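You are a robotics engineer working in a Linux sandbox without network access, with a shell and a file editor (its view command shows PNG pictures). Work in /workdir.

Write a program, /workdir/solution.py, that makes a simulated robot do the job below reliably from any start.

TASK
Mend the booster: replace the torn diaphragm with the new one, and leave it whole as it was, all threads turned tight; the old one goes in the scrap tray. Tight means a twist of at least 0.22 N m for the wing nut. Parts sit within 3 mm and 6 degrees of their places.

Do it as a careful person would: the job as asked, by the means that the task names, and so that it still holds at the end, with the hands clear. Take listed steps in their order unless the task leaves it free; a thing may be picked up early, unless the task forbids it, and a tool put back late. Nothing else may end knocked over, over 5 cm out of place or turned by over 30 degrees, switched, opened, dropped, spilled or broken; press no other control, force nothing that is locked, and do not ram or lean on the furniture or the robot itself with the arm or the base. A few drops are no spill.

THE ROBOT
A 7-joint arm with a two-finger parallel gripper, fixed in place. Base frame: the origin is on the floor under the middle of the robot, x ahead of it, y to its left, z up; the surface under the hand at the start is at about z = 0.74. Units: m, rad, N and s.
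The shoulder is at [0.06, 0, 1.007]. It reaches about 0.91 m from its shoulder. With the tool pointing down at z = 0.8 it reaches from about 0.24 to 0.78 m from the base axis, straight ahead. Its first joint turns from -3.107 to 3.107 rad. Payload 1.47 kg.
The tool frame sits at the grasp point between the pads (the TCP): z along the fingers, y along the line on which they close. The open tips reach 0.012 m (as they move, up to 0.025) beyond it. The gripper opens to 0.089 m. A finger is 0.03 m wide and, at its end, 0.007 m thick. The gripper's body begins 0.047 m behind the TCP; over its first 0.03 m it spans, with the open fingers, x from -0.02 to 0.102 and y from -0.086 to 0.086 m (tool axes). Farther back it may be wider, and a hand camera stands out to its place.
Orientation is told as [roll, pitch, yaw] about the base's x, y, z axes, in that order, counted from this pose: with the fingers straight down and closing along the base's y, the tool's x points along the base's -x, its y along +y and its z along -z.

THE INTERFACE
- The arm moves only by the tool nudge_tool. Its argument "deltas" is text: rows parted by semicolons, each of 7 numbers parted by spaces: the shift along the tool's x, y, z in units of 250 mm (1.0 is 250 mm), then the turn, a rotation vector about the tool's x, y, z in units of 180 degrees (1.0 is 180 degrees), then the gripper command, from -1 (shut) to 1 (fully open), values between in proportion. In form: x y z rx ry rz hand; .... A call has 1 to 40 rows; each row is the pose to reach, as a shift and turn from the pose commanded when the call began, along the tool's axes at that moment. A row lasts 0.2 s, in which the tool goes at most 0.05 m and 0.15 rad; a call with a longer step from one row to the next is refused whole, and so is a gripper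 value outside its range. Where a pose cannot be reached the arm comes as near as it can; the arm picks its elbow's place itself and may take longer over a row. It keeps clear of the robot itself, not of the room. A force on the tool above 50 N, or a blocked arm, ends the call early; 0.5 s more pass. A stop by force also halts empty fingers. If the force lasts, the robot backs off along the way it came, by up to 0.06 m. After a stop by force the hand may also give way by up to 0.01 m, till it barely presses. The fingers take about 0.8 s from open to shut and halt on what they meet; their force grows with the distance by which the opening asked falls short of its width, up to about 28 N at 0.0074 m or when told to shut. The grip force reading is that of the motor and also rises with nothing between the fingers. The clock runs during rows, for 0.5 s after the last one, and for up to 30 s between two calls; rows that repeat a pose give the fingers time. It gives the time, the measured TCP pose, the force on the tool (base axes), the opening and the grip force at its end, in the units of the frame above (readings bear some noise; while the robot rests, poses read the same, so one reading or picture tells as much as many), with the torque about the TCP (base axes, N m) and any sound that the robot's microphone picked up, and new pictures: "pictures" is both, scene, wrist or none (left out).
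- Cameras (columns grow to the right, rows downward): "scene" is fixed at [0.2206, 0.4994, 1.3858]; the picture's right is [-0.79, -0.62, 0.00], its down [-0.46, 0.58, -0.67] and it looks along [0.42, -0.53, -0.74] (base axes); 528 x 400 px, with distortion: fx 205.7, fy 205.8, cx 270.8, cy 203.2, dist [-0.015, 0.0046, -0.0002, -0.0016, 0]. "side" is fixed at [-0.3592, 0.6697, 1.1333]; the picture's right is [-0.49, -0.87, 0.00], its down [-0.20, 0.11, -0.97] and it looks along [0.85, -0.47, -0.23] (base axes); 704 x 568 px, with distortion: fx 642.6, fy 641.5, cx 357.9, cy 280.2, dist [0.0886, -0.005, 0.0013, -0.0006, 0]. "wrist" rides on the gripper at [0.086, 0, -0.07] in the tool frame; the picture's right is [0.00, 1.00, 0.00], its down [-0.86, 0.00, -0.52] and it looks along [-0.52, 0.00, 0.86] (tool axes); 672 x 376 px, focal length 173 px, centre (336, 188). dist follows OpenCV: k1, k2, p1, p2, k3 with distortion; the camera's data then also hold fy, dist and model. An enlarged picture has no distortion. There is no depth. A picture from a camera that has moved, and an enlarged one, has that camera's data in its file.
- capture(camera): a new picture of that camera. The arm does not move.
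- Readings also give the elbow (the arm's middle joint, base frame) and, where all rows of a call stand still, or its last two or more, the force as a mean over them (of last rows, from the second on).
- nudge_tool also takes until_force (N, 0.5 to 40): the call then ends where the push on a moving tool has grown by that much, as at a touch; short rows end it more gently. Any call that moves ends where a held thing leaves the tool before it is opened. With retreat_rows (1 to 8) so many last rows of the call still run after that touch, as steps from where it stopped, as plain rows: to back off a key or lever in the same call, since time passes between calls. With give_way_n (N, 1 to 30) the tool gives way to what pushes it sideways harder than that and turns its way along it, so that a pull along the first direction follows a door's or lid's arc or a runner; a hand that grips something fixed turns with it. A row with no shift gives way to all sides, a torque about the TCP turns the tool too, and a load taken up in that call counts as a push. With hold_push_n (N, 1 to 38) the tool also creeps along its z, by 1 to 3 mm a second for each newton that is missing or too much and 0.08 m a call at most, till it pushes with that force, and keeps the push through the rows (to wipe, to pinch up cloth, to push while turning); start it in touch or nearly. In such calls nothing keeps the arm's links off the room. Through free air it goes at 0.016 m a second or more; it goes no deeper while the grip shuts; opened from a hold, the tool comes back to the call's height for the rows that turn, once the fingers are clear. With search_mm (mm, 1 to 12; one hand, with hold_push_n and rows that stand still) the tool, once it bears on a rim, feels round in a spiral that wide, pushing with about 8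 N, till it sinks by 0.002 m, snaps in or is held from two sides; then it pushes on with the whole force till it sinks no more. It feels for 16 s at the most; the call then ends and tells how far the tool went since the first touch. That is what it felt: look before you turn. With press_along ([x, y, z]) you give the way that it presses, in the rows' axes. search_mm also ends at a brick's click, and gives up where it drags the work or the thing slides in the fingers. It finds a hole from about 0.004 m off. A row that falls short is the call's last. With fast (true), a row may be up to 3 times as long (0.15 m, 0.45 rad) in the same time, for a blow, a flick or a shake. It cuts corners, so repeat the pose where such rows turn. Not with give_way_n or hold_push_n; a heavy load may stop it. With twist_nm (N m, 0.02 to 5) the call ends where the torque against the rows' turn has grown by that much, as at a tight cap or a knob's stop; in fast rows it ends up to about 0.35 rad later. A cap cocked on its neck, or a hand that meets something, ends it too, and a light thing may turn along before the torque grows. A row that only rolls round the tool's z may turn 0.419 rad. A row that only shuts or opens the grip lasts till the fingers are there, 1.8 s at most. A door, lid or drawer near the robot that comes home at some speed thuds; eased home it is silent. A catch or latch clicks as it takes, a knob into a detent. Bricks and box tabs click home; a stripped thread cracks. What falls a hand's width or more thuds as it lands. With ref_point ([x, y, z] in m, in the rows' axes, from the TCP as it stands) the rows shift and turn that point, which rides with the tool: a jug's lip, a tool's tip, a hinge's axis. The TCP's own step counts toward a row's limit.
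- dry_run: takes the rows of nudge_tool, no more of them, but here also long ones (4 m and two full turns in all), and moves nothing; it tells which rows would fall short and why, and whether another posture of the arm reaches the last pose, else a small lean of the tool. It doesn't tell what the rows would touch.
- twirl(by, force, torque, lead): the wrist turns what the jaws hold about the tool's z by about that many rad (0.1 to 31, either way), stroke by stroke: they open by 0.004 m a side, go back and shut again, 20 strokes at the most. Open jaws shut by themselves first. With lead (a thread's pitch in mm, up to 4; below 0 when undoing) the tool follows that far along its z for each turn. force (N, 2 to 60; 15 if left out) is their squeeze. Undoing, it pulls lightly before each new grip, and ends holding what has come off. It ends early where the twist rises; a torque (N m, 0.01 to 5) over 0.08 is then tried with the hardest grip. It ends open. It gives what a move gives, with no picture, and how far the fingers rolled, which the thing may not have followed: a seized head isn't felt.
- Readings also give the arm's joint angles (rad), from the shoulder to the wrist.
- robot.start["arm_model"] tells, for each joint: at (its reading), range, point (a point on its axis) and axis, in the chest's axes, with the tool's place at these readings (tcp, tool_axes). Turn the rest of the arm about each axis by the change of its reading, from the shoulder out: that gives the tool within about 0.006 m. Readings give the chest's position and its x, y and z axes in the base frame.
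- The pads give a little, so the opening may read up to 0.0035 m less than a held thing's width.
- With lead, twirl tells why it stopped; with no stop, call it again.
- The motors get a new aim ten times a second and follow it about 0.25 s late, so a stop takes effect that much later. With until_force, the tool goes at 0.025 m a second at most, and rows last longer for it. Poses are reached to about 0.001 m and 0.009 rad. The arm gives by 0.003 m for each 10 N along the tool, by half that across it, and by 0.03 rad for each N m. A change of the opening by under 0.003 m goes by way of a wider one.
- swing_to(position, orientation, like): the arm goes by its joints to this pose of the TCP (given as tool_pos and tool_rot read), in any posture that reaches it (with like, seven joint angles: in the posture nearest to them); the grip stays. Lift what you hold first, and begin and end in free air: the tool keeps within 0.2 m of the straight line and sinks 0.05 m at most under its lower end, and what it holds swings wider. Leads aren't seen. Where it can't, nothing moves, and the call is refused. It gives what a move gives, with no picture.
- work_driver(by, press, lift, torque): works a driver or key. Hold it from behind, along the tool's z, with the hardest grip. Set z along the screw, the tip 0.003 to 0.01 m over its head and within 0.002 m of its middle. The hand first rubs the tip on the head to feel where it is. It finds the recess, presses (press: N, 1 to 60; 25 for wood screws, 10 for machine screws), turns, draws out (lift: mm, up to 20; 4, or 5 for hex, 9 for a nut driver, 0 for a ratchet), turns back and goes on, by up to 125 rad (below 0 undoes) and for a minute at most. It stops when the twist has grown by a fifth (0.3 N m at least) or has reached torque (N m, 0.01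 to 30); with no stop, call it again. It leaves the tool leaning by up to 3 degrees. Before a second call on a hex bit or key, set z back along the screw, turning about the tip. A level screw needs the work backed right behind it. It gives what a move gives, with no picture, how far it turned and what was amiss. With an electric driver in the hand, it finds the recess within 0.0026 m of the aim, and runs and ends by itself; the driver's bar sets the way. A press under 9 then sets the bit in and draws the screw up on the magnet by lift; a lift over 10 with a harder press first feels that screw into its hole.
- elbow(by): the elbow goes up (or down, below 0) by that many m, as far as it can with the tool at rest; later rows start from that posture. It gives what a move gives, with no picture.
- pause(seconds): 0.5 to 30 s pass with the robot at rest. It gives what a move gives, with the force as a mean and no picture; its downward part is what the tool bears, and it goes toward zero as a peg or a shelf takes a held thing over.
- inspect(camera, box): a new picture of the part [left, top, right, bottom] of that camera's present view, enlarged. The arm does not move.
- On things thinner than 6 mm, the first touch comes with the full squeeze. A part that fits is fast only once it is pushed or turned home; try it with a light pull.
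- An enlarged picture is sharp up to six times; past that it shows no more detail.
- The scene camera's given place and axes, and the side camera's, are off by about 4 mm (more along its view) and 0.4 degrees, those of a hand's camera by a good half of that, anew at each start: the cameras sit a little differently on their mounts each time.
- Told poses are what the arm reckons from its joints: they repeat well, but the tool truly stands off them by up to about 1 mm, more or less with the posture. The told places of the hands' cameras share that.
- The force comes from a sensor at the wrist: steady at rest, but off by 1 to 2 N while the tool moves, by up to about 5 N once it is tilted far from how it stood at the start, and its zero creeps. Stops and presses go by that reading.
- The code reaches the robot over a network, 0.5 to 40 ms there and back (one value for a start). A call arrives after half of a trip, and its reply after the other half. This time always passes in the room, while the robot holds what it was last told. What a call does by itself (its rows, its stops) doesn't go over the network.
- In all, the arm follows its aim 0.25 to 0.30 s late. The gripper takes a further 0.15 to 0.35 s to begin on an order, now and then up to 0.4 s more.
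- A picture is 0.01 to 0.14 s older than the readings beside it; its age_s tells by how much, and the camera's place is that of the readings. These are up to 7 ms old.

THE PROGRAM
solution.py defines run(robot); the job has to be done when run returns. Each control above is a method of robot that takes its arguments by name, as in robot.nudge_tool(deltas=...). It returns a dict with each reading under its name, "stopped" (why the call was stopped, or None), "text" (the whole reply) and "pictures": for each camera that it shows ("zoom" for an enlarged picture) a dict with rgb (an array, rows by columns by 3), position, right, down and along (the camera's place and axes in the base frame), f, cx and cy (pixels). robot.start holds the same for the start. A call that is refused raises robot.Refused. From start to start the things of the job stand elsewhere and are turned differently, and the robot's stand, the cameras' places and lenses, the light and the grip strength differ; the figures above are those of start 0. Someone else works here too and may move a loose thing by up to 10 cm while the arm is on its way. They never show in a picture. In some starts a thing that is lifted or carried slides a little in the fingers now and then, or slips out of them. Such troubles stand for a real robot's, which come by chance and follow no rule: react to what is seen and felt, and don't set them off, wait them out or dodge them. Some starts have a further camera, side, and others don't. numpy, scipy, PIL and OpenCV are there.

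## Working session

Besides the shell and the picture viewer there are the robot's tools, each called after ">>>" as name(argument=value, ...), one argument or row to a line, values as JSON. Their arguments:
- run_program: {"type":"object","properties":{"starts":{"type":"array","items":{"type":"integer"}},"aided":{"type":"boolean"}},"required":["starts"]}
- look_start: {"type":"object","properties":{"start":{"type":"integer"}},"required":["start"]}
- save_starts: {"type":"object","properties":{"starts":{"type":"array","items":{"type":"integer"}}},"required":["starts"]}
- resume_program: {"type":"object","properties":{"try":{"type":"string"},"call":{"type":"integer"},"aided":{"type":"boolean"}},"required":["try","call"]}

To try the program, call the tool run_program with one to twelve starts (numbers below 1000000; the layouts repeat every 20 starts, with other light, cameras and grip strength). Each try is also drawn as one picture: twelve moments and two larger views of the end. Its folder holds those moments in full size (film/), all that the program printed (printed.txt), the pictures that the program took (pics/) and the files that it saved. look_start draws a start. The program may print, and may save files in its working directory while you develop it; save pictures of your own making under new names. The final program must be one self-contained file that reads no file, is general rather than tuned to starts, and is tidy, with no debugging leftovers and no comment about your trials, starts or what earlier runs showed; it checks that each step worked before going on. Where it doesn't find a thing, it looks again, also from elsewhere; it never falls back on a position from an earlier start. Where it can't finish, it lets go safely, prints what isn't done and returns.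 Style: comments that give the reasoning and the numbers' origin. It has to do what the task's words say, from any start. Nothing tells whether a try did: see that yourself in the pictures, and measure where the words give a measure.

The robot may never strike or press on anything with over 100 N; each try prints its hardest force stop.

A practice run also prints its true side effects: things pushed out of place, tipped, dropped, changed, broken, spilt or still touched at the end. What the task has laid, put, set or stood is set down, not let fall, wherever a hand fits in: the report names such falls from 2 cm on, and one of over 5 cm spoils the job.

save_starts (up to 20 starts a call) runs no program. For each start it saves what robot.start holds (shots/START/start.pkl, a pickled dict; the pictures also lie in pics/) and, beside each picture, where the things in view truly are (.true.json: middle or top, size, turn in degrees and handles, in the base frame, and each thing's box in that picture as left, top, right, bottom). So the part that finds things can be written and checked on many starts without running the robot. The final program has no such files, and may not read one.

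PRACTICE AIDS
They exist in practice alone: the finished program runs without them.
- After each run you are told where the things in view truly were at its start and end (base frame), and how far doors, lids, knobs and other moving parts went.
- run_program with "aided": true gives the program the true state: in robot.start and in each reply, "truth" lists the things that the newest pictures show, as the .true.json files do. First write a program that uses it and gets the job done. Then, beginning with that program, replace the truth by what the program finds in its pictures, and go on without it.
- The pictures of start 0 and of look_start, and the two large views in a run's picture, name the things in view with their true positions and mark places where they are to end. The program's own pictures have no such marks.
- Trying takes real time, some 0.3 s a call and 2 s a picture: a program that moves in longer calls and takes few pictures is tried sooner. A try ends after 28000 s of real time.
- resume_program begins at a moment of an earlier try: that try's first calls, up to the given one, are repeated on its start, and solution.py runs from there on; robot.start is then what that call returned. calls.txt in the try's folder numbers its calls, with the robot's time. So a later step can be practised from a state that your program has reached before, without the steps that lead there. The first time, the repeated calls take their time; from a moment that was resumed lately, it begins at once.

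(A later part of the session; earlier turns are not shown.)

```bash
            raise Trouble("the pump is nowhere to be seen")
        for thing, seat in ((self.old, "diaphragm"), (self.plate, "plate"), (self.head, "head"), (self.bar, "bar")):
            thing.pose = thing.seat = self.body.pose @ pose(z=SEATS[seat] * MM)
        for nut, side in zip(self.nuts, (-1, 1)):
            nut.pose = nut.seat = self.body.pose @ pose(side * STUD * MM, 0, SEATS["nut"] * MM)
        self.new.seat = self.old.seat
        self.bench = Bench(self.body.pose)
        for thing in (self.tray, self.new):
            found = [f for view in views for f in self.sightings(thing, view)]
            if found:
                thing.pose = max(found, key=lambda f: f[1])[0]
            else:
                self.find(thing)
        for view in views:
            self.bench.note(view, self.blockers())
EOF
cat > src/f_job.py <<'EOF'
# --------------------------------------------------------------------------------------
# The job.
# --------------------------------------------------------------------------------------

PITCH = 1.0 * MM         # of the studs' thread
THREAD_TOP = 152.1       # a nut slides down the stud's plain tip to this height (mm), and takes the thread there
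NUT_ROOM = 46 * MM       # the opening at which the fingers turn past the wings, which span 36 mm
SNUG = 0.12              # N m; a running nut takes 0.03
TIGHT = 0.36             # N m; the task's 0.22, that running torque, and room for the sensor's noise of 0.03


class Job(Scene):

    # ---- taking things ----

    def best_grasp(self, thing):
        """The hand's pose and opening that take the thing with the most room and the least turning."""
        arm, options = self.arm, []
        round_part = thing in (self.old, self.new)
        easy = self.handy_yaws(thing.pose[:3, 3])[0]
        for turn in np.arange(0, 360, 15 if round_part else 180) * DEG:
            hand = level(thing.pose) @ thing.grasp(turn)
            if arm.reaches(hand):
                # Between the studs the palm has most room when it stands across their line.
                askew = abs(wrap(turn, 60 * DEG)) if thing is self.new else 0
                options += [(abs(wrap(yaw_of(hand) - easy)) + 3 * askew + cost, hand, thing.width + spare * MM)
                            for spare, cost in ((20, 0), (9, 1))]
        best = (-MM, None)
        for _, hand, opening in sorted(options, key=lambda option: option[0]):
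            room = self.clearance(hand, opening, thing)
            if room > best[0] + MM:
                best = (room, (hand, opening))
            if room > 6 * MM or room > MM and gap(thing.pose, thing.seat) < 3 * MM:
                break
        if best[1] is None:
            raise Trouble("the hand has no room to take the %s" % thing.name)
        return best[1]

    def shut_on(self, thing):
        self.arm.set_grip(0)
        if abs(self.arm.opening - thing.width) > 3 * MM:
            raise Trouble("the fingers missed the %s" % thing.name)

    def take(self, thing):
        """Find the thing, grip it, and lift it clear."""
        arm = self.arm
        self.find(thing)
        hand, opening = self.best_grasp(thing)
        self.travel(self.aloft(hand), opening)
        arm.settle(raised(hand, thing.shape.corners[:, 2].max() - thing.tips + 8 * MM))
        if not arm.glide(hand[2, 3]):
            raise Trouble("the fingers met something beside the %s" % thing.name)
        self.shut_on(thing)
        if thing in self.nuts and gap(thing.pose, thing.seat) < 3 * MM:
            self.unscrew(thing)
        self.held, arm.load = thing, arm.opening
        # The jaws have centred the thing between them.
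        self.in_hand = inv(arm.pose) @ thing.pose
        self.in_hand[1, 3] = 0
        if not arm.glide(self.free_height(thing), force=12):
            raise Trouble("the %s is caught" % thing.name)

    def free_height(self, thing):
        """How high the hand must go for the held thing to be off the studs, or just off the bench."""
        if gap(thing.pose, self.body.pose) < 0.05:
            return self.level_of(STUD_TOP + 8) + self.hang(self.arm.aim)
        return self.arm.aim[2, 3] + 10 * MM

    def check_hold(self):
        """Measure how the held thing lies in the hand. It can slide along the pads and swivel between them."""
        thing, arm = self.held, self.arm
        view = self.close_view(thing.shape, arm.pose @ self.in_hand, 10 * MM)
        near = [(shape, T) for shape, T in self.blockers(thing) if gap(T, arm.pose) < 0.1]
        # The search runs in the hand's axes, about the middle of the pads' hold.
        pads = pose(z=4 * MM - tip_reach(thing.width))
        in_pads = inv(pads) @ self.in_hand
        shape = thing.shape.seen_from(in_pads)
        spin = {self.old: 8, self.new: 8}.get(thing, 22 if thing in self.nuts else 1) * DEG
        T, support = view.locate(shape, arm.pose @ pads, [2.4 * MM, 0.8 * MM, 2.4 * MM, 0, 3 * DEG, spin], near)
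        slid, better = view.locate(shape, arm.pose @ pads, [13 * MM, 0.8 * MM, 10 * MM, 0, 25 * DEG, spin], near)
        if better > support + 0.03:
            T, support = slid, better
        if support < 0.3:
            raise Trouble("the %s lies oddly in the fingers" % thing.name)
        self.in_hand = inv(arm.pose) @ T @ in_pads

    # ---- putting things ----

    def release(self, spare=9 * MM):
        """Open a little, so as to push nothing aside, and go straight up."""
        thing, arm = self.held, self.arm
        thing.pose = arm.pose @ self.in_hand
        self.held = None
        arm.set_grip(thing.width + spare)
        arm.move(self.aloft(arm.aim))

    def set_down(self, target):
        """Lower the held thing onto a surface, and let go once that is felt."""
        arm = self.arm
        self.check_hold()
        hand = target @ inv(self.in_hand)
        self.travel(raised(hand, 25 * MM + max(0, self.level_of(12) - target[2, 3])))
        touched = arm.touch_down(hand[2, 3], beyond=8 * MM)
        if not touched or arm.pose[2, 3] > hand[2, 3] + 12 * MM:
            arm.move(self.aloft(arm.aim))
            return False
        self.release()
        return True

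    def free_places(self, thing):
        """Bare places on the bench for the held thing, the nearest to the pump first."""
        arm = self.arm
        ahead = np.sign(apply(inv(self.body.pose), arm.shoulder)[1])
        spots = grid(span(0.32, 0.02), ahead * np.arange(-0.04, 0.145, 0.02), [0])
        for spot in apply(self.body.pose, sorted(spots, key=np.linalg.norm)):
            for yaw in self.handy_yaws(spot):
                target = pose(*spot, yaw + yaw_of(level(self.in_hand)))
                hand = target @ inv(self.in_hand)
                if (self.bench.depth_in(self.bench.bare, apply(target, thing.shape.points)).min() > 15 * MM
                        and arm.reaches(hand) and arm.reaches(self.aloft(hand))
                        and all(distance(thing.shape, target, t.shape, t.pose) > 0.03 for t in self.standing())
                        and self.clearance(hand, thing.width + 20 * MM) > 12 * MM):
                    yield target
                    break

    def park(self, thing):
        """Set the held thing down on the bench."""
        tried = []
        for target in self.free_places(thing):
            if all(gap(target, other) > 0.08 for other in tried) and len(tried) < 3:
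                tried.append(target)
                self.travel(self.aloft(target @ inv(self.in_hand)))
                if self.set_down(target):
                    thing.pose = target
                    return
        raise Trouble("there is no free place for the %s" % thing.name)

    def take_off(self, thing):
        if thing not in self.nuts:
            self.bench.note(self.wide_view(), self.blockers())
        self.take(thing)
        self.park(thing)
        self.find(thing)

    def in_tray(self):
        inside = apply(inv(self.tray.pose), self.old.pose[:3, 3])
        return (np.abs(inside) < np.array([42, 27, 8]) * MM).all()

    def scrap(self, thing):
        """Lay the torn diaphragm in the tray, near its middle, the jaws closing the way that has most room."""
        arm = self.arm
        self.take(thing)
        self.find(self.tray)
        options = []
        for x, y, turn in grid((0, -15 * MM, 15 * MM), (0, -12 * MM, 12 * MM), np.arange(8) * np.pi / 4):
            target = self.tray.pose @ pose(x, y, TRAY_FLOOR, turn + yaw_of(level(self.in_hand)))
            hand = target @ inv(self.in_hand)
            if arm.reaches(hand) and arm.reaches(self.aloft(hand)):
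                options.append((np.hypot(x, y) + 0.01 * abs(arm.wrist_at(hand) - arm.wrist), target, hand))
        for _, target, hand in sorted(options, key=lambda option: option[0]):
            if self.clearance(hand, thing.width + 9 * MM) > 3 * MM:
                self.travel(self.aloft(hand))
                if self.set_down(target):
                    thing.pose = target
                    self.find(thing)
                    if self.measure(self.tray, self.tray.pose, [8 * MM, 8 * MM, 0, 0, 0, 8 * DEG]) and self.in_tray():
                        return
                break
        raise Trouble("the torn diaphragm did not get into the tray")

    def seat_pose(self, thing):
        """The thing's place, turned, if its symmetry allows, as suits the hand that holds it."""
        arm = self.arm
        if thing in self.nuts:
            # Screwing starts with the wrist a quarter turn before its middle.
            return pose(*thing.seat[:3, 3], arm.bearing(thing.seat) - np.pi / 2 + yaw_of(level(self.in_hand)))
        turns = np.arange(3) * thing.period if thing is self.new else [0]
        options = [thing.seat @ pose(yaw=turn) for turn in turns]
        return min(options, key=lambda T: abs(wrap(yaw_of(level(T @ inv(self.in_hand))) - yaw_of(thing.seat), np.pi))
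                   + 5 * (not arm.reaches(T @ inv(self.in_hand))))

    def insert(self, thing, entry_mm, seat_mm):
        """Lower the held thing past the height where it must find its way in, down to where it comes to rest."""
        arm = self.arm

        def hand_for(height_mm):
            return at_height(self.seat_pose(thing), self.level_of(height_mm)) @ inv(self.in_hand)

        self.travel(self.aloft(hand_for(STUD_TOP + 8)))
        for _ in range(3):
            self.check_hold()
            if self.clearance(hand_for(seat_mm), thing.width + 9 * MM) < -MM:
                break
            arm.settle(hand_for(STUD_TOP + 8))
            if entry_mm < STUD_TOP - 20:
                if not arm.glide(hand_for(entry_mm + 8)[2, 3]):
                    break
                self.check_hold()
                arm.settle(hand_for(entry_mm + 8))
            rest = hand_for(seat_mm)[2, 3]
            entry = hand_for(entry_mm)[2, 3]
            touched = arm.touch_down(entry, beyond=5 * MM) or arm.touch_down(rest)
            for _ in range(2):
                if touched and arm.pose[2, 3] > rest + 2.5 * MM:
                    touched = arm.touch_down(arm.pose[2, 3] - 2 * MM) or arm.touch_down(rest)
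                if touched and arm.pose[2, 3] > rest + 2.5 * MM:
                    touched = arm.feel_in()
            if touched and arm.pose[2, 3] < rest + 2.5 * MM:
                return
            arm.glide(hand_for(STUD_TOP + 8)[2, 3], force=15)
        raise Trouble("the %s did not go in" % thing.name)

    def put_on(self, thing):
        """Put the new diaphragm into its recess, or a part onto the studs."""
        self.take(thing)
        seat_mm = (thing.seat[2, 3] - self.level_of()) / MM
        self.insert(thing, seat_mm + 6.5 if thing is self.new else STUD_TOP, seat_mm)
        self.release()
        self.go_over(thing, thing.seat)
        if not (self.measure(thing, thing.pose, [3 * MM, 3 * MM, 3 * MM, 2 * DEG, 2 * DEG, 5 * DEG]) and thing.seated()):
            raise Trouble("the %s does not sit right" % thing.name)

    # ---- the wing nuts ----

    def over_stud(self, nut, yaw):
        """The hand's pose for gripping a nut on its stud."""
        return pose(*nut.seat[:2, 3], nut.pose[2, 3], yaw) @ nut.grasp()

    def regrip(self, nut, angle):
        """Let go, turn back past the wings (by half a turn or not at all), and grip the hub again."""
        arm = self.arm
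        start = self.over_stud(nut, yaw_of(level(arm.aim)))
        rows = [(arm.aim, NUT_ROOM), (start, NUT_ROOM)] + arm.rolls(start, angle, 0, NUT_ROOM)
        arm.load = None
        if not arm.send(rows + [rows[-1], (rows[-1][0], 0)]) or abs(arm.opening - nut.width) > 3 * MM:
            raise Trouble("the fingers missed the %s" % nut.name)

    def turn_nut(self, nut, angle, rest=0, **options):
        """Turn the gripped nut (above 0: undoing) and follow its thread; True if nothing stopped it."""
        arm, before = self.arm, self.arm.aim
        rise = max(angle / (2 * np.pi) * PITCH, nut.seat[2, 3] - nut.pose[2, 3])
        rows = arm.rolls(before, angle, rise, 0)
        through = arm.send(rows + rows[-1:] * rest, **options)
        nut.pose = raised(nut.pose @ pose(yaw=yaw_of(inv(before) @ arm.aim)), rise * through)
        return through

    def holds_to_thread(self):
        """Pull lightly. The arm gives by 1 mm for 2 N, so a nut on its thread stays, and a free one comes along."""
        arm = self.arm
        start, z, force = arm.aim, arm.pose[2, 3], arm.force[2]
        arm.follow([raised(start, 4 * MM)], rest=2)
        holds = arm.pose[2, 3] < z + 2 * MM and arm.force[2] < force - 2.5
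        arm.follow([start])
        return holds

    def unscrew(self, nut):
        """Undo the gripped nut in half turns, the wrist going from a quarter turn past its middle to one before."""
        arm = self.arm
        self.turn_nut(nut, max(arm.wrist_at(arm.aim) + np.pi / 2, 0.01))
        for _ in range(24):
            if nut.pose[2, 3] > self.level_of(THREAD_TOP - 0.6) and not self.holds_to_thread():
                nut.pose = pose(*nut.pose[:3, 3], yaw_of(arm.aim))
                return
            self.regrip(nut, -np.pi)
            self.turn_nut(nut, np.pi)
            nut.pose = at_height(nut.pose, min(nut.pose[2, 3], self.level_of(THREAD_TOP)))
        raise Trouble("the %s does not come off" % nut.name)

    def screw_on(self, nut):
        """Set the nut on its stud and run it down till it is snug."""
        arm = self.arm
        self.take(nut)
        self.insert(nut, STUD_TOP, THREAD_TOP)
        # The first half turn is made about the stud, leaning on it, however the nut lies in the fingers.
        axis, start = pose(*nut.seat[:2, 3]), raised(arm.aim, -1.5 * MM)
        arm.follow([axis @ pose(yaw=-k * np.pi / 23, z=-k * PITCH / 46) @ inv(axis) @ start for k in range(24)])
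        nut.pose = pose(*nut.seat[:2, 3], self.level_of(THREAD_TOP) - PITCH / 2, yaw_of(level(arm.pose @ self.in_hand)))
        self.held = None
        for stroke in range(20):
            self.regrip(nut, np.pi)
            if not self.turn_nut(nut, -np.pi, twist_nm=SNUG):
                break
            if stroke == 1 and not self.holds_to_thread():
                raise Trouble("the %s did not take the thread" % nut.name)
        else:
            raise Trouble("the %s never got snug" % nut.name)
        if nut.pose[2, 3] > nut.seat[2, 3] + 1.5 * MM:
            raise Trouble("the %s binds before it is down" % nut.name)
        nut.pose = at_height(nut.pose, nut.seat[2, 3])
        arm.set_grip(NUT_ROOM)
        arm.move(self.aloft(arm.aim))

    def tighten(self, nut):
        """Turn the nut in small steps, reading the twist at rest after each, till it is tight."""
        arm = self.arm
        self.go_over(nut, nut.pose)
        if not self.measure(nut, nut.pose, [1.6 * MM, 1.6 * MM, 1.6 * MM, 0, 0, 45 * DEG]):
            raise Trouble("the %s is not on its stud" % nut.name)
        hands = [self.over_stud(nut, yaw_of(nut.pose) + turn) for turn in (0, np.pi)]
        hand = min(hands, key=lambda T: abs(arm.wrist_at(T) + 0.6))
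        self.travel(self.aloft(hand), NUT_ROOM)
        arm.settle(raised(hand, 26 * MM))
        if not arm.glide(hand[2, 3]):
            raise Trouble("the fingers met something beside the %s" % nut.name)
        zero = np.mean([self.read_twist() for _ in range(3)])
        self.shut_on(nut)
        for _ in range(40):
            twist = arm.twist - zero
            if twist > TIGHT and np.mean([self.read_twist() for _ in range(2)]) - zero > TIGHT - 0.02:
                arm.set_grip(NUT_ROOM)
                arm.move(self.aloft(arm.aim))
                return
            if arm.wrist_at(arm.aim) > arm.WRIST_ROOM - 0.2:
                self.regrip(nut, np.pi)
            # The twist grows by about 0.7 N m a radian, so these steps do not overshoot.
            self.turn_nut(nut, -np.clip(TIGHT - twist, 0.04, 0.25), rest=2)
        raise Trouble("the %s does not get tight" % nut.name)

    def read_twist(self):
        self.arm.note(self.robot.pause(seconds=0.5))
        return self.arm.twist

    # ---- the whole ----

    def let_go(self):
        """After trouble: set down what is held, open the fingers and come clear."""
        arm = self.arm
        if self.held and arm.load:
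            arm.glide(self.aloft(arm.aim)[2, 3], force=15)
            self.park(self.held)
        elif self.held:
            self.held.pose, self.held = None, None
        arm.set_grip(min(max(arm.opening + 9 * MM, 30 * MM), OPEN))
        if self.body.pose is not None:
            arm.move(self.aloft(arm.aim))

    def stand_clear(self):
        place = self.body.pose[:3, 3] + [0, 0, 0.3]
        place[:2] += 0.25 * (self.arm.shoulder - place)[:2]
        self.travel(pose(*place, self.handy_yaws(place)[0]))

    def steps(self):
        first, second = self.nuts
        return ([("look round", self.survey)]
                + [("take off the " + t.name, functools.partial(self.take_off, t))
                   for t in (first, second, self.bar, self.head, self.plate)]
                + [("put the torn diaphragm in the tray", functools.partial(self.scrap, self.old))]
                + [("put on the " + t.name, functools.partial(self.put_on, t))
                   for t in (self.new, self.plate, self.head, self.bar)]
                + [("screw on the " + t.name, functools.partial(self.screw_on, t)) for t in self.nuts]
                + [("tighten the " + t.name, functools.partial(self.tighten, t)) for t in self.nuts]
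                + [("stand clear", self.stand_clear)])


def run(robot):
    job = Job(robot)
    todo, failures = job.steps(), 0
    while todo and failures < 5:
        name, action = todo[0]
        try:
            if failures:
                job.let_go()
            action()
            todo, failures = todo[1:], 0
        except (Trouble, robot.Refused) as why:
            print("Could not %s: %s" % (name, why))
            failures += 1
    if todo:
        with contextlib.suppress(Trouble, robot.Refused):
            job.let_go()
        print("Not done: " + "; ".join(name for name, _ in todo))
    else:
        print("The booster is mended.")
EOF
python3 - <<'EOF'
s=open('/workdir/src/a_geometry.py').read()
s=s.replace("import functools\n","import contextlib\nimport copy\nimport functools\n")
s=s.replace('''    def distance(self, points):''','''    def seen_from(self, T):
        """The same shape in other axes, in which its pose is T."""
        moved, turn = copy.copy(self), T[:3, :3].T
        moved.corners, moved.points = apply(T, self.corners), apply(T, self.points)
        moved.runs, moved.left, moved.right = self.runs @ turn, self.left @ turn, self.right @ turn
        moved.planes = [p @ inv(T) for p in self.planes]
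        moved.tints = {name: apply(T, spots * MM) / MM for name, spots in self.tints.items()}
        return moved

    def distance(self, points):''')
open('/workdir/src/a_geometry.py','w').write(s)
EOF
cat > dev/debug.py <<'EOF'


# ======== development logging ========
import pickle, time, sys
np.set_printoptions(suppress=True, precision=2, linewidth=200)
_S = {'t': 0, 'n': 0, 'calls': 0, 'job': None, 'truth': None, 'depth': 0}
def _p(*a): print('%6.1f c%-3d' % (_S['t'], _S['calls']) + '  ' * _S['depth'], *a)
def _rel(T):
    j = _S['job']
    if j is not None and j.body.pose is not None: T = inv(j.body.pose) @ T
    return '(%.1f %.1f %.1f y%.1f t%.1f)' % (*T[:3, 3] * 1e3, yaw_of(level(T)) / DEG, tilt_of(T) / DEG)
_names = {id(v): k for k, v in list(globals().items()) if isinstance(v, Shape)}
_seen_from = Shape.seen_from
def _sf(self, T):
    m = _seen_from(self, T); m.base = (self, T); return m
Shape.seen_from = _sf
def _base(shape, T):
    if hasattr(shape, 'base'): return _names[id(shape.base[0])], T @ shape.base[1]
    return _names[id(shape)], T
_vinit = View.__init__
def _vi(self, picture, hand, opening, mount, white):
    _vinit(self, picture, hand, opening, mount, white); _S['n'] += 1; self.n = _S['n']
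    cv2.imwrite('view%03d.jpg' % self.n, picture['rgb'][:, :, ::-1], [cv2.IMWRITE_JPEG_QUALITY, 97])
    _log.append(('view', self.n, dict(f=picture['f'], cx=picture['cx'], cy=picture['cy']), hand, opening, mount, white, _S['truth']))
View.__init__ = _vi
_log = []
_locate = View.locate
def _lo(self, shape, T, slack, blockers=()):
    R, q = _locate(self, shape, T, slack, blockers); name, U = _base(shape, R)
    _log.append(('locate', self.n, name, _base(shape, T)[1], U, q, slack, [(_names[id(s)], B) for s, B in blockers], self.camera))
    if self.f > 200 or q > 0.5: _p('  locate v%d %s %s q%.2f moved %s' % (self.n, name, _rel(U), q, unstep(inv(T) @ R) * ([1e3] * 3 + [1 / DEG] * 3)))
    return R, q
View.locate = _lo
def _wrap(cls, name, after=None):
    f = getattr(cls, name)
    def g(self, *a, **k):
        tag = ' '.join(x.name if isinstance(x, Thing) else _rel(x) if getattr(x, 'shape', 0) == (4, 4) else '%.4f' % x if isinstance(x, float) else '' for x in a)
        if after is None: _p(name, tag)
        _S['depth'] += 1
        try: r = f(self, *a, **k)
        finally: _S['depth'] -= 1
        if after: _p(name, tag, '->', r if isinstance(r, (bool, np.bool_, float)) else '', after(self, r))
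        return r
    setattr(cls, name, g)
def _st(a, r): return '%s F%s Tz%.2f w%.1f j7 %.2f' % (_rel(a.pose), a.force.round(1), a.twist, a.opening * 1e3, a.wrist)
for _n in 'take_off take park scrap put_on screw_on tighten unscrew find let_go insert stand_clear survey set_down'.split(): _wrap(Job, _n)
for _n in 'touch_down glide feel_in settle'.split(): _wrap(Arm, _n, _st)
for _n in 'shut_on holds_to_thread turn_nut'.split(): _wrap(Job, _n, lambda j, r: _st(j.arm, r))
_wrap(Job, 'check_hold', lambda j, r: str(unstep(j.in_hand) * ([1e3] * 3 + [1 / DEG] * 3)) + _tr(j.held))
_wrap(Job, 'calibrate', lambda j, r: 'pump %s mount %s' % (unstep(j.body.pose) * ([1e3] * 3 + [1 / DEG] * 3), unstep(inv(_S['mount0']) @ j.mount) * 1e3))
_wrap(Job, 'best_grasp', lambda j, r: _rel(r[0]) + ' w%.0f' % (r[1] * 1e3))
def _tr(thing):
    if not _S['truth']: return ''
    nm = {'new diaphragm': 'diaphragm'}.get(thing.name, 'wing nut' if 'nut' in thing.name else thing.name)
    return ' truth ' + ' '.join('%s y%s t%s' % (t.get('centre'), t['yaw'], t.get('tilt')) for t in _S['truth'] if t['name'] == nm)
class _Robot:
    def __init__(s, r): s.r = r; s.start = r.start; s.Refused = r.Refused
    def __getattr__(s, name):
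        def call(**k):
            _S['calls'] += 1; rep = getattr(s.r, name)(**k); _S['t'] = rep.get('time', _S['t'])
            if rep.get('truth'): _S['truth'] = rep['truth']
            extra = [l for l in rep['text'].split('\n') if l.split(':')[0] not in ('time', 'tool_pos', 'tool_rot', 'force', 'mean force', 'wrist_torque', 'opening', 'finger_force', 'joint angles', 'elbow', 'chest position', 'chest axes', "joints allow a turn about the tool's z of")]
            extra = [l for l in extra if "row's line" not in l and name == 'nudge_tool']
            if extra: _p('  !!', extra)
            return rep
        return call
_jinit = Scene.__init__
def _ji(self, robot):
    _jinit(self, robot); _S['job'] = self; _S['mount0'] = self.mount
Scene.__init__ = _ji
_run = run
def run(robot):
    t0 = time.process_time()
    try: _run(_Robot(robot))
    finally:
        j = _S['job']; pickle.dump(_log, open('log.pkl', 'wb')); print('cpu %.0f' % (time.process_time() - t0))
        if j.bench: cv2.imwrite('bench.png', j.bench.as_image(j.bench.bare)[::-1] * 255 + j.bench.as_image(j.bench.taken)[::-1] * 100)
EOF
cat > dev/build.sh <<'EOF'
#!/bin/bash
# build.sh [final]
cd /workdir
python3 - "$@" <<'PY'
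import glob,sys
s='\n\n\n'.join(open(f).read().strip('\n') for f in sorted(glob.glob('src/*.py')))+'\n'
if 'final' not in sys.argv: s+=open('dev/debug.py').read()
for a in sys.argv[1:]:
    if a.endswith('.py'): s+=open(a).read()
open('solution.py','w').write(s); compile(s,'solution.py','exec'); print(len(s.split('\n')),'lines')
PY
EOF
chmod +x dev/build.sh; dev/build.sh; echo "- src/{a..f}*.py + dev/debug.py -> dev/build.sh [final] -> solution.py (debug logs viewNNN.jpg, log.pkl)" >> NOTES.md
```

```text
1396 lines
```

>>> run_program(
  starts=[0],
  aided=true,
)

```text
start 0: the program ran to its end; ended at 834 s after 409 calls; force stops 0; side effects: none; picture: runs/010_start0/film.png
truly, at the start (base frame, m): diaphragm middle [0.189, 0.36, 0.749], turned 89.0 degrees; valve plate middle [0.364, 0.364, 0.837], turned -45.0 degrees; pump head middle [0.364, 0.364, 0.86], turned -45.0 degrees; clamp bar middle [0.364, 0.364, 0.881], turned -45.0 degrees; wing nut middle [0.339, 0.39, 0.897], turned -45.0 degrees; wing nut middle [0.39, 0.339, 0.897], turned -45.0 degrees; torn diaphragm middle [0.364, 0.364, 0.821], turned -45.0 degrees; scrap top [0.541, 0.202, 0.744], turned -45.0 degrees
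truly, at the end (base frame, m): diaphragm middle [0.364, 0.364, 0.821], turned 76.0 degrees; valve plate middle [0.365, 0.364, 0.837], turned -45.0 degrees; pump head middle [0.365, 0.364, 0.86], turned -45.0 degrees; clamp bar middle [0.364, 0.364, 0.883], turned -45.0 degrees; wing nut middle [0.339, 0.39, 0.894], turned -29.0 degrees; wing nut middle [0.389, 0.339, 0.905], turned -53.0 degrees; torn diaphragm middle [0.54, 0.201, 0.753], turned 90.0 degrees; scrap top [0.541, 0.202, 0.744], turned -45.0 degrees; scrap tray middle [0.541, 0.202, 0.752], turned -45.0 degrees; leaflet middle [0.613, 0.52, 0.873], turned -57.0 degrees
.48
 781.5 c373     glide 0.9185 -> True (37.7 -0.1 176.9 y-4.5 t0.2) F[-0.1  0.   0.2] Tz-0.01 w34.5 j7 -1.46
 783.3 c374     shut_on second wing nut ->  (37.6 -0.4 178.5 y-4.5 t0.1) F[-0.8 -0.1  0.8] Tz-0.01 w14.7 j7 -1.46
 783.3 c374     unscrew second wing nut
 784.0 c375       turn_nut second wing nut 0.0836 -> True (37.5 -0.6 178.3 y0.2 t0.2) F[-1.5 -0.6  2.2] Tz-0.04 w14.7 j7 -1.55
Could not screw on the second wing nut: the fingers missed the second wing nut
 788.5 c376 let_go 
 791.0 c378 screw_on second wing nut
 791.0 c378   take second wing nut
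 791.0 c378     find second wing nut
 797.1 c381         locate v50 NUT (37.6 0.0 150.6 y176.5 t0.0) q0.61 moved [-0.11 -0.26  0.    0.    0.   -3.86]
 797.1 c381     best_grasp second wing nut ->  (37.6 0.0 178.1 y-3.5 t0.0) w34
 801.2 c384     settle (37.6 0.0 204.9 y-3.5 t0.0) ->  (37.3 0.4 204.7 y-3.5 t0.0) F[-0.1 -0.2  0.2] Tz0.00 w33.9 j7 -1.49
 802.9 c385     glide 0.9185 -> True (37.5 0.5 177.4 y-3.5 t0.1) F[-0.3  0.1  0.3] Tz-0.01 w33.9 j7 -1.48
Could not screw on the second wing nut: the fingers missed the second wing nut
 804.7 c386 let_go 
 807.2 c388 screw_on second wing nut
 807.2 c388   take second wing nut
 807.2 c388     find second wing nut
 810.1 c391         locate v51 NUT (37.3 -0.2 150.6 y175.3 t0.0) q0.60 moved [ 0.31  0.27  0.    0.    0.   -1.21]
 810.1 c391     best_grasp second wing nut ->  (37.3 -0.2 178.1 y-4.7 t0.0) w34
 814.2 c394     settle (37.3 -0.2 204.9 y-4.7 t0.0) ->  (37.0 0.1 204.4 y-4.5 t0.1) F[-0.2 -0.1  0.1] Tz0.00 w34.5 j7 -1.47
 815.9 c395     glide 0.9185 -> True (37.3 0.6 177.8 y-4.5 t0.1) F[ 0.  -0.3  0. ] Tz0.00 w34.5 j7 -1.46
Could not screw on the second wing nut: the fingers missed the second wing nut
 817.7 c396 let_go 
 820.2 c398 screw_on second wing nut
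 820.2 c398   take second wing nut
 820.2 c398     find second wing nut
 823.1 c401         locate v52 NUT (37.7 0.1 150.6 y174.8 t0.0) q0.62 moved [-0.35 -0.33  0.    0.    0.   -0.53]
 823.1 c401     best_grasp second wing nut ->  (37.7 0.1 178.1 y-5.2 t0.0) w34
 828.1 c405     settle (37.7 0.1 204.9 y-5.2 t0.0) ->  (37.8 -0.2 204.3 y-5.1 t0.1) F[-0.2 -0.2  0.7] Tz-0.01 w34.5 j7 -1.46
 829.9 c406     glide 0.9185 -> True (38.3 0.1 177.6 y-5.1 t0.1) F[-0.2  0.   0. ] Tz0.00 w34.5 j7 -1.46
Could not screw on the second wing nut: the fingers missed the second wing nut
 831.5 c407 let_go 
Not done: screw on the second wing nut; tighten the first wing nut; tighten the second wing nut; stand clear
cpu 17
```

```bash
cd /workdir; ls; ls runs; wc -l src/*.py dev/debug.py; cat dev/build.sh; wc runs/010_start0/printed.txt
```

```text
dev
pics
runs
shots
solution.py
src
start0
v
002_start0
003_start0
004_start0
005_start0
006_start0
007_start0
008_start0
009_start0
010_start0
  179 src/a_geometry.py
   94 src/b_models.py
  193 src/c_vision.py
  142 src/d_arm.py
  327 src/e_bench.py
  373 src/f_job.py
   77 dev/debug.py
 1385 total
#!/bin/bash
# build.sh [final]
cd /workdir
python3 - "$@" <<'PY'
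import glob,sys
s='\n\n\n'.join(open(f).read().strip('\n') for f in sorted(glob.glob('src/*.py')))+'\n'
if 'final' not in sys.argv: s+=open('dev/debug.py').read()
for a in sys.argv[1:]:
    if a.endswith('.py'): s+=open(a).read()
open('solution.py','w').write(s); compile(s,'solution.py','exec'); print(len(s.split('\n')),'lines')
PY
  327  5122 30718 runs/010_start0/printed.txt
```

```bash
cd /workdir; cat src/f_job.py
```

```text
# --------------------------------------------------------------------------------------
# The job.
# --------------------------------------------------------------------------------------

PITCH = 1.0 * MM         # of the studs' thread
THREAD_TOP = 152.1       # a nut slides down the stud's plain tip to this height (mm), and takes the thread there
NUT_ROOM = 46 * MM       # the opening at which the fingers turn past the wings, which span 36 mm
SNUG = 0.12              # N m; a running nut takes 0.03
TIGHT = 0.36             # N m; the task's 0.22, that running torque, and room for the sensor's noise of 0.03


class Job(Scene):

    # ---- taking things ----

    def best_grasp(self, thing):
        """The hand's pose and opening that take the thing with the most room and the least turning."""
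        arm, options = self.arm, []
        round_part = thing in (self.old, self.new)
        easy = self.handy_yaws(thing.pose[:3, 3])[0]
        for turn in np.arange(0, 360, 15 if round_part else 180) * DEG:
            hand = level(thing.pose) @ thing.grasp(turn)
            if arm.reaches(hand):
                # Between the studs the palm has most room when it stands across their line.
                askew = abs(wrap(turn, 60 * DEG)) if thing is self.new else 0
                options += [(abs(wrap(yaw_of(hand) - easy)) + 3 * askew + cost, hand, thing.width + spare * MM)
                            for spare, cost in ((20, 0), (9, 1))]
        best = (-MM, None)
        for _, hand, opening in sorted(options, key=lambda option: option[0]):
            room = self.clearance(hand, opening, thing)
            if room > best[0] + MM:
                best = (room, (hand, opening))
            if room > 6 * MM or room > MM and gap(thing.pose, thing.seat) < 3 * MM:
                break
        if best[1] is None:
            raise Trouble("the hand has no room to take the %s" % thing.name)
        return best[1]

    def shut_on(self, thing):
        self.arm.set_grip(0)
        if abs(self.arm.opening - thing.width) > 3 * MM:
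            raise Trouble("the fingers missed the %s" % thing.name)

    def take(self, thing):
        """Find the thing, grip it, and lift it clear."""
        arm = self.arm
        self.find(thing)
        hand, opening = self.best_grasp(thing)
        self.travel(self.aloft(hand), opening)
        arm.settle(raised(hand, thing.shape.corners[:, 2].max() - thing.tips + 8 * MM))
        if not arm.glide(hand[2, 3]):
            raise Trouble("the fingers met something beside the %s" % thing.name)
        self.shut_on(thing)
        if thing in self.nuts and gap(thing.pose, thing.seat) < 3 * MM:
            self.unscrew(thing)
        self.held, arm.load = thing, arm.opening
        # The jaws have centred the thing between them.
        self.in_hand = inv(arm.pose) @ thing.pose
        self.in_hand[1, 3] = 0
        if not arm.glide(self.free_height(thing), force=12):
            raise Trouble("the %s is caught" % thing.name)

    def free_height(self, thing):
        """How high the hand must go for the held thing to be off the studs, or just off the bench."""
        if gap(thing.pose, self.body.pose) < 0.05:
            return self.level_of(STUD_TOP + 8) + self.hang(self.arm.aim)
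        return self.arm.aim[2, 3] + 10 * MM

    def check_hold(self):
        """Measure how the held thing lies in the hand. It can slide along the pads and swivel between them."""
        thing, arm = self.held, self.arm
        view = self.close_view(thing.shape, arm.pose @ self.in_hand, 10 * MM)
        near = [(shape, T) for shape, T in self.blockers(thing) if gap(T, arm.pose) < 0.1]
        # The search runs in the hand's axes, about the middle of the pads' hold.
        pads = pose(z=4 * MM - tip_reach(thing.width))
        in_pads = inv(pads) @ self.in_hand
        shape = thing.shape.seen_from(in_pads)
        spin = {self.old: 8, self.new: 8}.get(thing, 22 if thing in self.nuts else 1) * DEG
        T, support = view.locate(shape, arm.pose @ pads, [2.4 * MM, 0.8 * MM, 2.4 * MM, 0, 3 * DEG, spin], near)
        slid, better = view.locate(shape, arm.pose @ pads, [13 * MM, 0.8 * MM, 10 * MM, 0, 25 * DEG, spin], near)
        if better > support + 0.03:
            T, support = slid, better
        if support < 0.3:
            raise Trouble("the %s lies oddly in the fingers" % thing.name)
        self.in_hand = inv(arm.pose) @ T @ in_pads

    # ---- putting things ----

    def release(self, spare=9 * MM):
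        """Open a little, so as to push nothing aside, and go straight up."""
        thing, arm = self.held, self.arm
        thing.pose = arm.pose @ self.in_hand
        self.held = None
        arm.set_grip(thing.width + spare)
        arm.move(self.aloft(arm.aim))

    def set_down(self, target):
        """Lower the held thing onto a surface, and let go once that is felt."""
        arm = self.arm
        self.check_hold()
        hand = target @ inv(self.in_hand)
        self.travel(raised(hand, 25 * MM + max(0, self.level_of(12) - target[2, 3])))
        touched = arm.touch_down(hand[2, 3], beyond=8 * MM)
        if not touched or arm.pose[2, 3] > hand[2, 3] + 12 * MM:
            arm.move(self.aloft(arm.aim))
            return False
        self.release()
        return True

    def free_places(self, thing):
        """Bare places on the bench for the held thing, the nearest to the pump first."""
        arm = self.arm
        ahead = np.sign(apply(inv(self.body.pose), arm.shoulder)[1])
        spots = grid(span(0.32, 0.02), ahead * np.arange(-0.04, 0.145, 0.02), [0])
        for spot in apply(self.body.pose, sorted(spots, key=np.linalg.norm)):
            for yaw in self.handy_yaws(spot):
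                target = pose(*spot, yaw + yaw_of(level(self.in_hand)))
                hand = target @ inv(self.in_hand)
                if (self.bench.depth_in(self.bench.bare, apply(target, thing.shape.points)).min() > 15 * MM
                        and arm.reaches(hand) and arm.reaches(self.aloft(hand))
                        and all(distance(thing.shape, target, t.shape, t.pose) > 0.03 for t in self.standing())
                        and self.clearance(hand, thing.width + 20 * MM) > 12 * MM):
                    yield target
                    break

    def park(self, thing):
        """Set the held thing down on the bench."""
        tried = []
        for target in self.free_places(thing):
            if all(gap(target, other) > 0.08 for other in tried) and len(tried) < 3:
                tried.append(target)
                self.travel(self.aloft(target @ inv(self.in_hand)))
                if self.set_down(target):
                    thing.pose = target
                    return
        raise Trouble("there is no free place for the %s" % thing.name)

    def take_off(self, thing):
        if thing not in self.nuts:
            self.bench.note(self.wide_view(), self.blockers())
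        self.take(thing)
        self.park(thing)
        self.find(thing)

    def in_tray(self):
        inside = apply(inv(self.tray.pose), self.old.pose[:3, 3])
        return (np.abs(inside) < np.array([42, 27, 8]) * MM).all()

    def scrap(self, thing):
        """Lay the torn diaphragm in the tray, near its middle, the jaws closing the way that has most room."""
        arm = self.arm
        self.take(thing)
        self.find(self.tray)
        options = []
        for x, y, turn in grid((0, -15 * MM, 15 * MM), (0, -12 * MM, 12 * MM), np.arange(8) * np.pi / 4):
            target = self.tray.pose @ pose(x, y, TRAY_FLOOR, turn + yaw_of(level(self.in_hand)))
            hand = target @ inv(self.in_hand)
            if arm.reaches(hand) and arm.reaches(self.aloft(hand)):
                options.append((np.hypot(x, y) + 0.01 * abs(arm.wrist_at(hand) - arm.wrist), target, hand))
        for _, target, hand in sorted(options, key=lambda option: option[0]):
            if self.clearance(hand, thing.width + 9 * MM) > 3 * MM:
                self.travel(self.aloft(hand))
                if self.set_down(target):
                    thing.pose = target
                    self.find(thing)
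                    if self.measure(self.tray, self.tray.pose, [8 * MM, 8 * MM, 0, 0, 0, 8 * DEG]) and self.in_tray():
                        return
                break
        raise Trouble("the torn diaphragm did not get into the tray")

    def seat_pose(self, thing):
        """The thing's place, turned, if its symmetry allows, as suits the hand that holds it."""
        arm = self.arm
        if thing in self.nuts:
            # Screwing starts with the wrist a quarter turn before its middle.
            return pose(*thing.seat[:3, 3], arm.bearing(thing.seat) - np.pi / 2 + yaw_of(level(self.in_hand)))
        turns = np.arange(3) * thing.period if thing is self.new else [0]
        options = [thing.seat @ pose(yaw=turn) for turn in turns]
        return min(options, key=lambda T: abs(wrap(yaw_of(level(T @ inv(self.in_hand))) - yaw_of(thing.seat), np.pi))
                   + 5 * (not arm.reaches(T @ inv(self.in_hand))))

    def insert(self, thing, entry_mm, seat_mm):
        """Lower the held thing past the height where it must find its way in, down to where it comes to rest."""
        arm = self.arm

        def hand_for(height_mm):
            return at_height(self.seat_pose(thing), self.level_of(height_mm)) @ inv(self.in_hand)

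        self.travel(self.aloft(hand_for(STUD_TOP + 8)))
        for _ in range(3):
            self.check_hold()
            if self.clearance(hand_for(seat_mm), thing.width + 9 * MM) < -MM:
                break
            arm.settle(hand_for(STUD_TOP + 8))
            if entry_mm < STUD_TOP - 20:
                if not arm.glide(hand_for(entry_mm + 8)[2, 3]):
                    break
                self.check_hold()
                arm.settle(hand_for(entry_mm + 8))
            rest = hand_for(seat_mm)[2, 3]
            entry = hand_for(entry_mm)[2, 3]
            touched = arm.touch_down(entry, beyond=5 * MM) or arm.touch_down(rest)
            for _ in range(2):
                if touched and arm.pose[2, 3] > rest + 2.5 * MM:
                    touched = arm.touch_down(arm.pose[2, 3] - 2 * MM) or arm.touch_down(rest)
                if touched and arm.pose[2, 3] > rest + 2.5 * MM:
                    touched = arm.feel_in()
            if touched and arm.pose[2, 3] < rest + 2.5 * MM:
                return
            arm.glide(hand_for(STUD_TOP + 8)[2, 3], force=15)
        raise Trouble("the %s did not go in" % thing.name)

    def put_on(self, thing):
        """Put the new diaphragm into its recess, or a part onto the studs."""
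        self.take(thing)
        seat_mm = (thing.seat[2, 3] - self.level_of()) / MM
        self.insert(thing, seat_mm + 6.5 if thing is self.new else STUD_TOP, seat_mm)
        self.release()
        self.go_over(thing, thing.seat)
        if not (self.measure(thing, thing.pose, [3 * MM, 3 * MM, 3 * MM, 2 * DEG, 2 * DEG, 5 * DEG]) and thing.seated()):
            raise Trouble("the %s does not sit right" % thing.name)

    # ---- the wing nuts ----

    def over_stud(self, nut, yaw):
        """The hand's pose for gripping a nut on its stud."""
        return pose(*nut.seat[:2, 3], nut.pose[2, 3], yaw) @ nut.grasp()

    def regrip(self, nut, angle):
        """Let go, turn back past the wings (by half a turn or not at all), and grip the hub again."""
        arm = self.arm
        start = self.over_stud(nut, yaw_of(level(arm.aim)))
        rows = [(arm.aim, NUT_ROOM), (start, NUT_ROOM)] + arm.rolls(start, angle, 0, NUT_ROOM)
        arm.load = None
        if not arm.send(rows + [rows[-1], (rows[-1][0], 0)]) or abs(arm.opening - nut.width) > 3 * MM:
            raise Trouble("the fingers missed the %s" % nut.name)

    def turn_nut(self, nut, angle, rest=0, **options):
        """Turn the gripped nut (above 0: undoing) and follow its thread; True if nothing stopped it."""
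        arm, before = self.arm, self.arm.aim
        rise = max(angle / (2 * np.pi) * PITCH, nut.seat[2, 3] - nut.pose[2, 3])
        rows = arm.rolls(before, angle, rise, 0)
        through = arm.send(rows + rows[-1:] * rest, **options)
        nut.pose = raised(nut.pose @ pose(yaw=yaw_of(inv(before) @ arm.aim)), rise * through)
        return through

    def holds_to_thread(self):
        """Pull lightly. The arm gives by 1 mm for 2 N, so a nut on its thread stays, and a free one comes along."""
        arm = self.arm
        start, z, force = arm.aim, arm.pose[2, 3], arm.force[2]
        arm.follow([raised(start, 4 * MM)], rest=2)
        holds = arm.pose[2, 3] < z + 2 * MM and arm.force[2] < force - 2.5
        arm.follow([start])
        return holds

    def unscrew(self, nut):
        """Undo the gripped nut in half turns, the wrist going from a quarter turn past its middle to one before."""
        arm = self.arm
        self.turn_nut(nut, max(arm.wrist_at(arm.aim) + np.pi / 2, 0.01))
        for _ in range(24):
            if nut.pose[2, 3] > self.level_of(THREAD_TOP - 0.6) and not self.holds_to_thread():
                nut.pose = pose(*nut.pose[:3, 3], yaw_of(arm.aim))
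                return
            self.regrip(nut, -np.pi)
            self.turn_nut(nut, np.pi)
            nut.pose = at_height(nut.pose, min(nut.pose[2, 3], self.level_of(THREAD_TOP)))
        raise Trouble("the %s does not come off" % nut.name)

    def screw_on(self, nut):
        """Set the nut on its stud and run it down till it is snug."""
        arm = self.arm
        self.take(nut)
        self.insert(nut, STUD_TOP, THREAD_TOP)
        # The first half turn is made about the stud, leaning on it, however the nut lies in the fingers.
        axis, start = pose(*nut.seat[:2, 3]), raised(arm.aim, -1.5 * MM)
        arm.follow([axis @ pose(yaw=-k * np.pi / 23, z=-k * PITCH / 46) @ inv(axis) @ start for k in range(24)])
        nut.pose = pose(*nut.seat[:2, 3], self.level_of(THREAD_TOP) - PITCH / 2, yaw_of(level(arm.pose @ self.in_hand)))
        self.held = None
        for stroke in range(20):
            self.regrip(nut, np.pi)
            if not self.turn_nut(nut, -np.pi, twist_nm=SNUG):
                break
            if stroke == 1 and not self.holds_to_thread():
                raise Trouble("the %s did not take the thread" % nut.name)
        else:
            raise Trouble("the %s never got snug" % nut.name)
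        if nut.pose[2, 3] > nut.seat[2, 3] + 1.5 * MM:
            raise Trouble("the %s binds before it is down" % nut.name)
        nut.pose = at_height(nut.pose, nut.seat[2, 3])
        arm.set_grip(NUT_ROOM)
        arm.move(self.aloft(arm.aim))

    def tighten(self, nut):
        """Turn the nut in small steps, reading the twist at rest after each, till it is tight."""
        arm = self.arm
        self.go_over(nut, nut.pose)
        if not self.measure(nut, nut.pose, [1.6 * MM, 1.6 * MM, 1.6 * MM, 0, 0, 45 * DEG]):
            raise Trouble("the %s is not on its stud" % nut.name)
        hands = [self.over_stud(nut, yaw_of(nut.pose) + turn) for turn in (0, np.pi)]
        hand = min(hands, key=lambda T: abs(arm.wrist_at(T) + 0.6))
        self.travel(self.aloft(hand), NUT_ROOM)
        arm.settle(raised(hand, 26 * MM))
        if not arm.glide(hand[2, 3]):
            raise Trouble("the fingers met something beside the %s" % nut.name)
        zero = np.mean([self.read_twist() for _ in range(3)])
        self.shut_on(nut)
        for _ in range(40):
            twist = arm.twist - zero
            if twist > TIGHT and np.mean([self.read_twist() for _ in range(2)]) - zero > TIGHT - 0.02:
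                arm.set_grip(NUT_ROOM)
                arm.move(self.aloft(arm.aim))
                return
            if arm.wrist_at(arm.aim) > arm.WRIST_ROOM - 0.2:
                self.regrip(nut, np.pi)
            # The twist grows by about 0.7 N m a radian, so these steps do not overshoot.
            self.turn_nut(nut, -np.clip(TIGHT - twist, 0.04, 0.25), rest=2)
        raise Trouble("the %s does not get tight" % nut.name)

    def read_twist(self):
        self.arm.note(self.robot.pause(seconds=0.5))
        return self.arm.twist

    # ---- the whole ----

    def let_go(self):
        """After trouble: set down what is held, open the fingers and come clear."""
        arm = self.arm
        if self.held and arm.load:
            arm.glide(self.aloft(arm.aim)[2, 3], force=15)
            self.park(self.held)
        elif self.held:
            self.held.pose, self.held = None, None
        arm.set_grip(min(max(arm.opening + 9 * MM, 30 * MM), OPEN))
        if self.body.pose is not None:
            arm.move(self.aloft(arm.aim))

    def stand_clear(self):
        place = self.body.pose[:3, 3] + [0, 0, 0.3]
        place[:2] += 0.25 * (self.arm.shoulder - place)[:2]
        self.travel(pose(*place, self.handy_yaws(place)[0]))

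    def steps(self):
        first, second = self.nuts
        return ([("look round", self.survey)]
                + [("take off the " + t.name, functools.partial(self.take_off, t))
                   for t in (first, second, self.bar, self.head, self.plate)]
                + [("put the torn diaphragm in the tray", functools.partial(self.scrap, self.old))]
                + [("put on the " + t.name, functools.partial(self.put_on, t))
                   for t in (self.new, self.plate, self.head, self.bar)]
                + [("screw on the " + t.name, functools.partial(self.screw_on, t)) for t in self.nuts]
                + [("tighten the " + t.name, functools.partial(self.tighten, t)) for t in self.nuts]
                + [("stand clear", self.stand_clear)])


def run(robot):
    job = Job(robot)
    todo, failures = job.steps(), 0
    while todo and failures < 5:
        name, action = todo[0]
        try:
            if failures:
                job.let_go()
            action()
            todo, failures = todo[1:], 0
        except (Trouble, robot.Refused) as why:
            print("Could not %s: %s" % (name, why))
            failures += 1
    if todo:
        with contextlib.suppress(Trouble, robot.Refused):
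            job.let_go()
        print("Not done: " + "; ".join(name for name, _ in todo))
    else:
        print("The booster is mended.")
```

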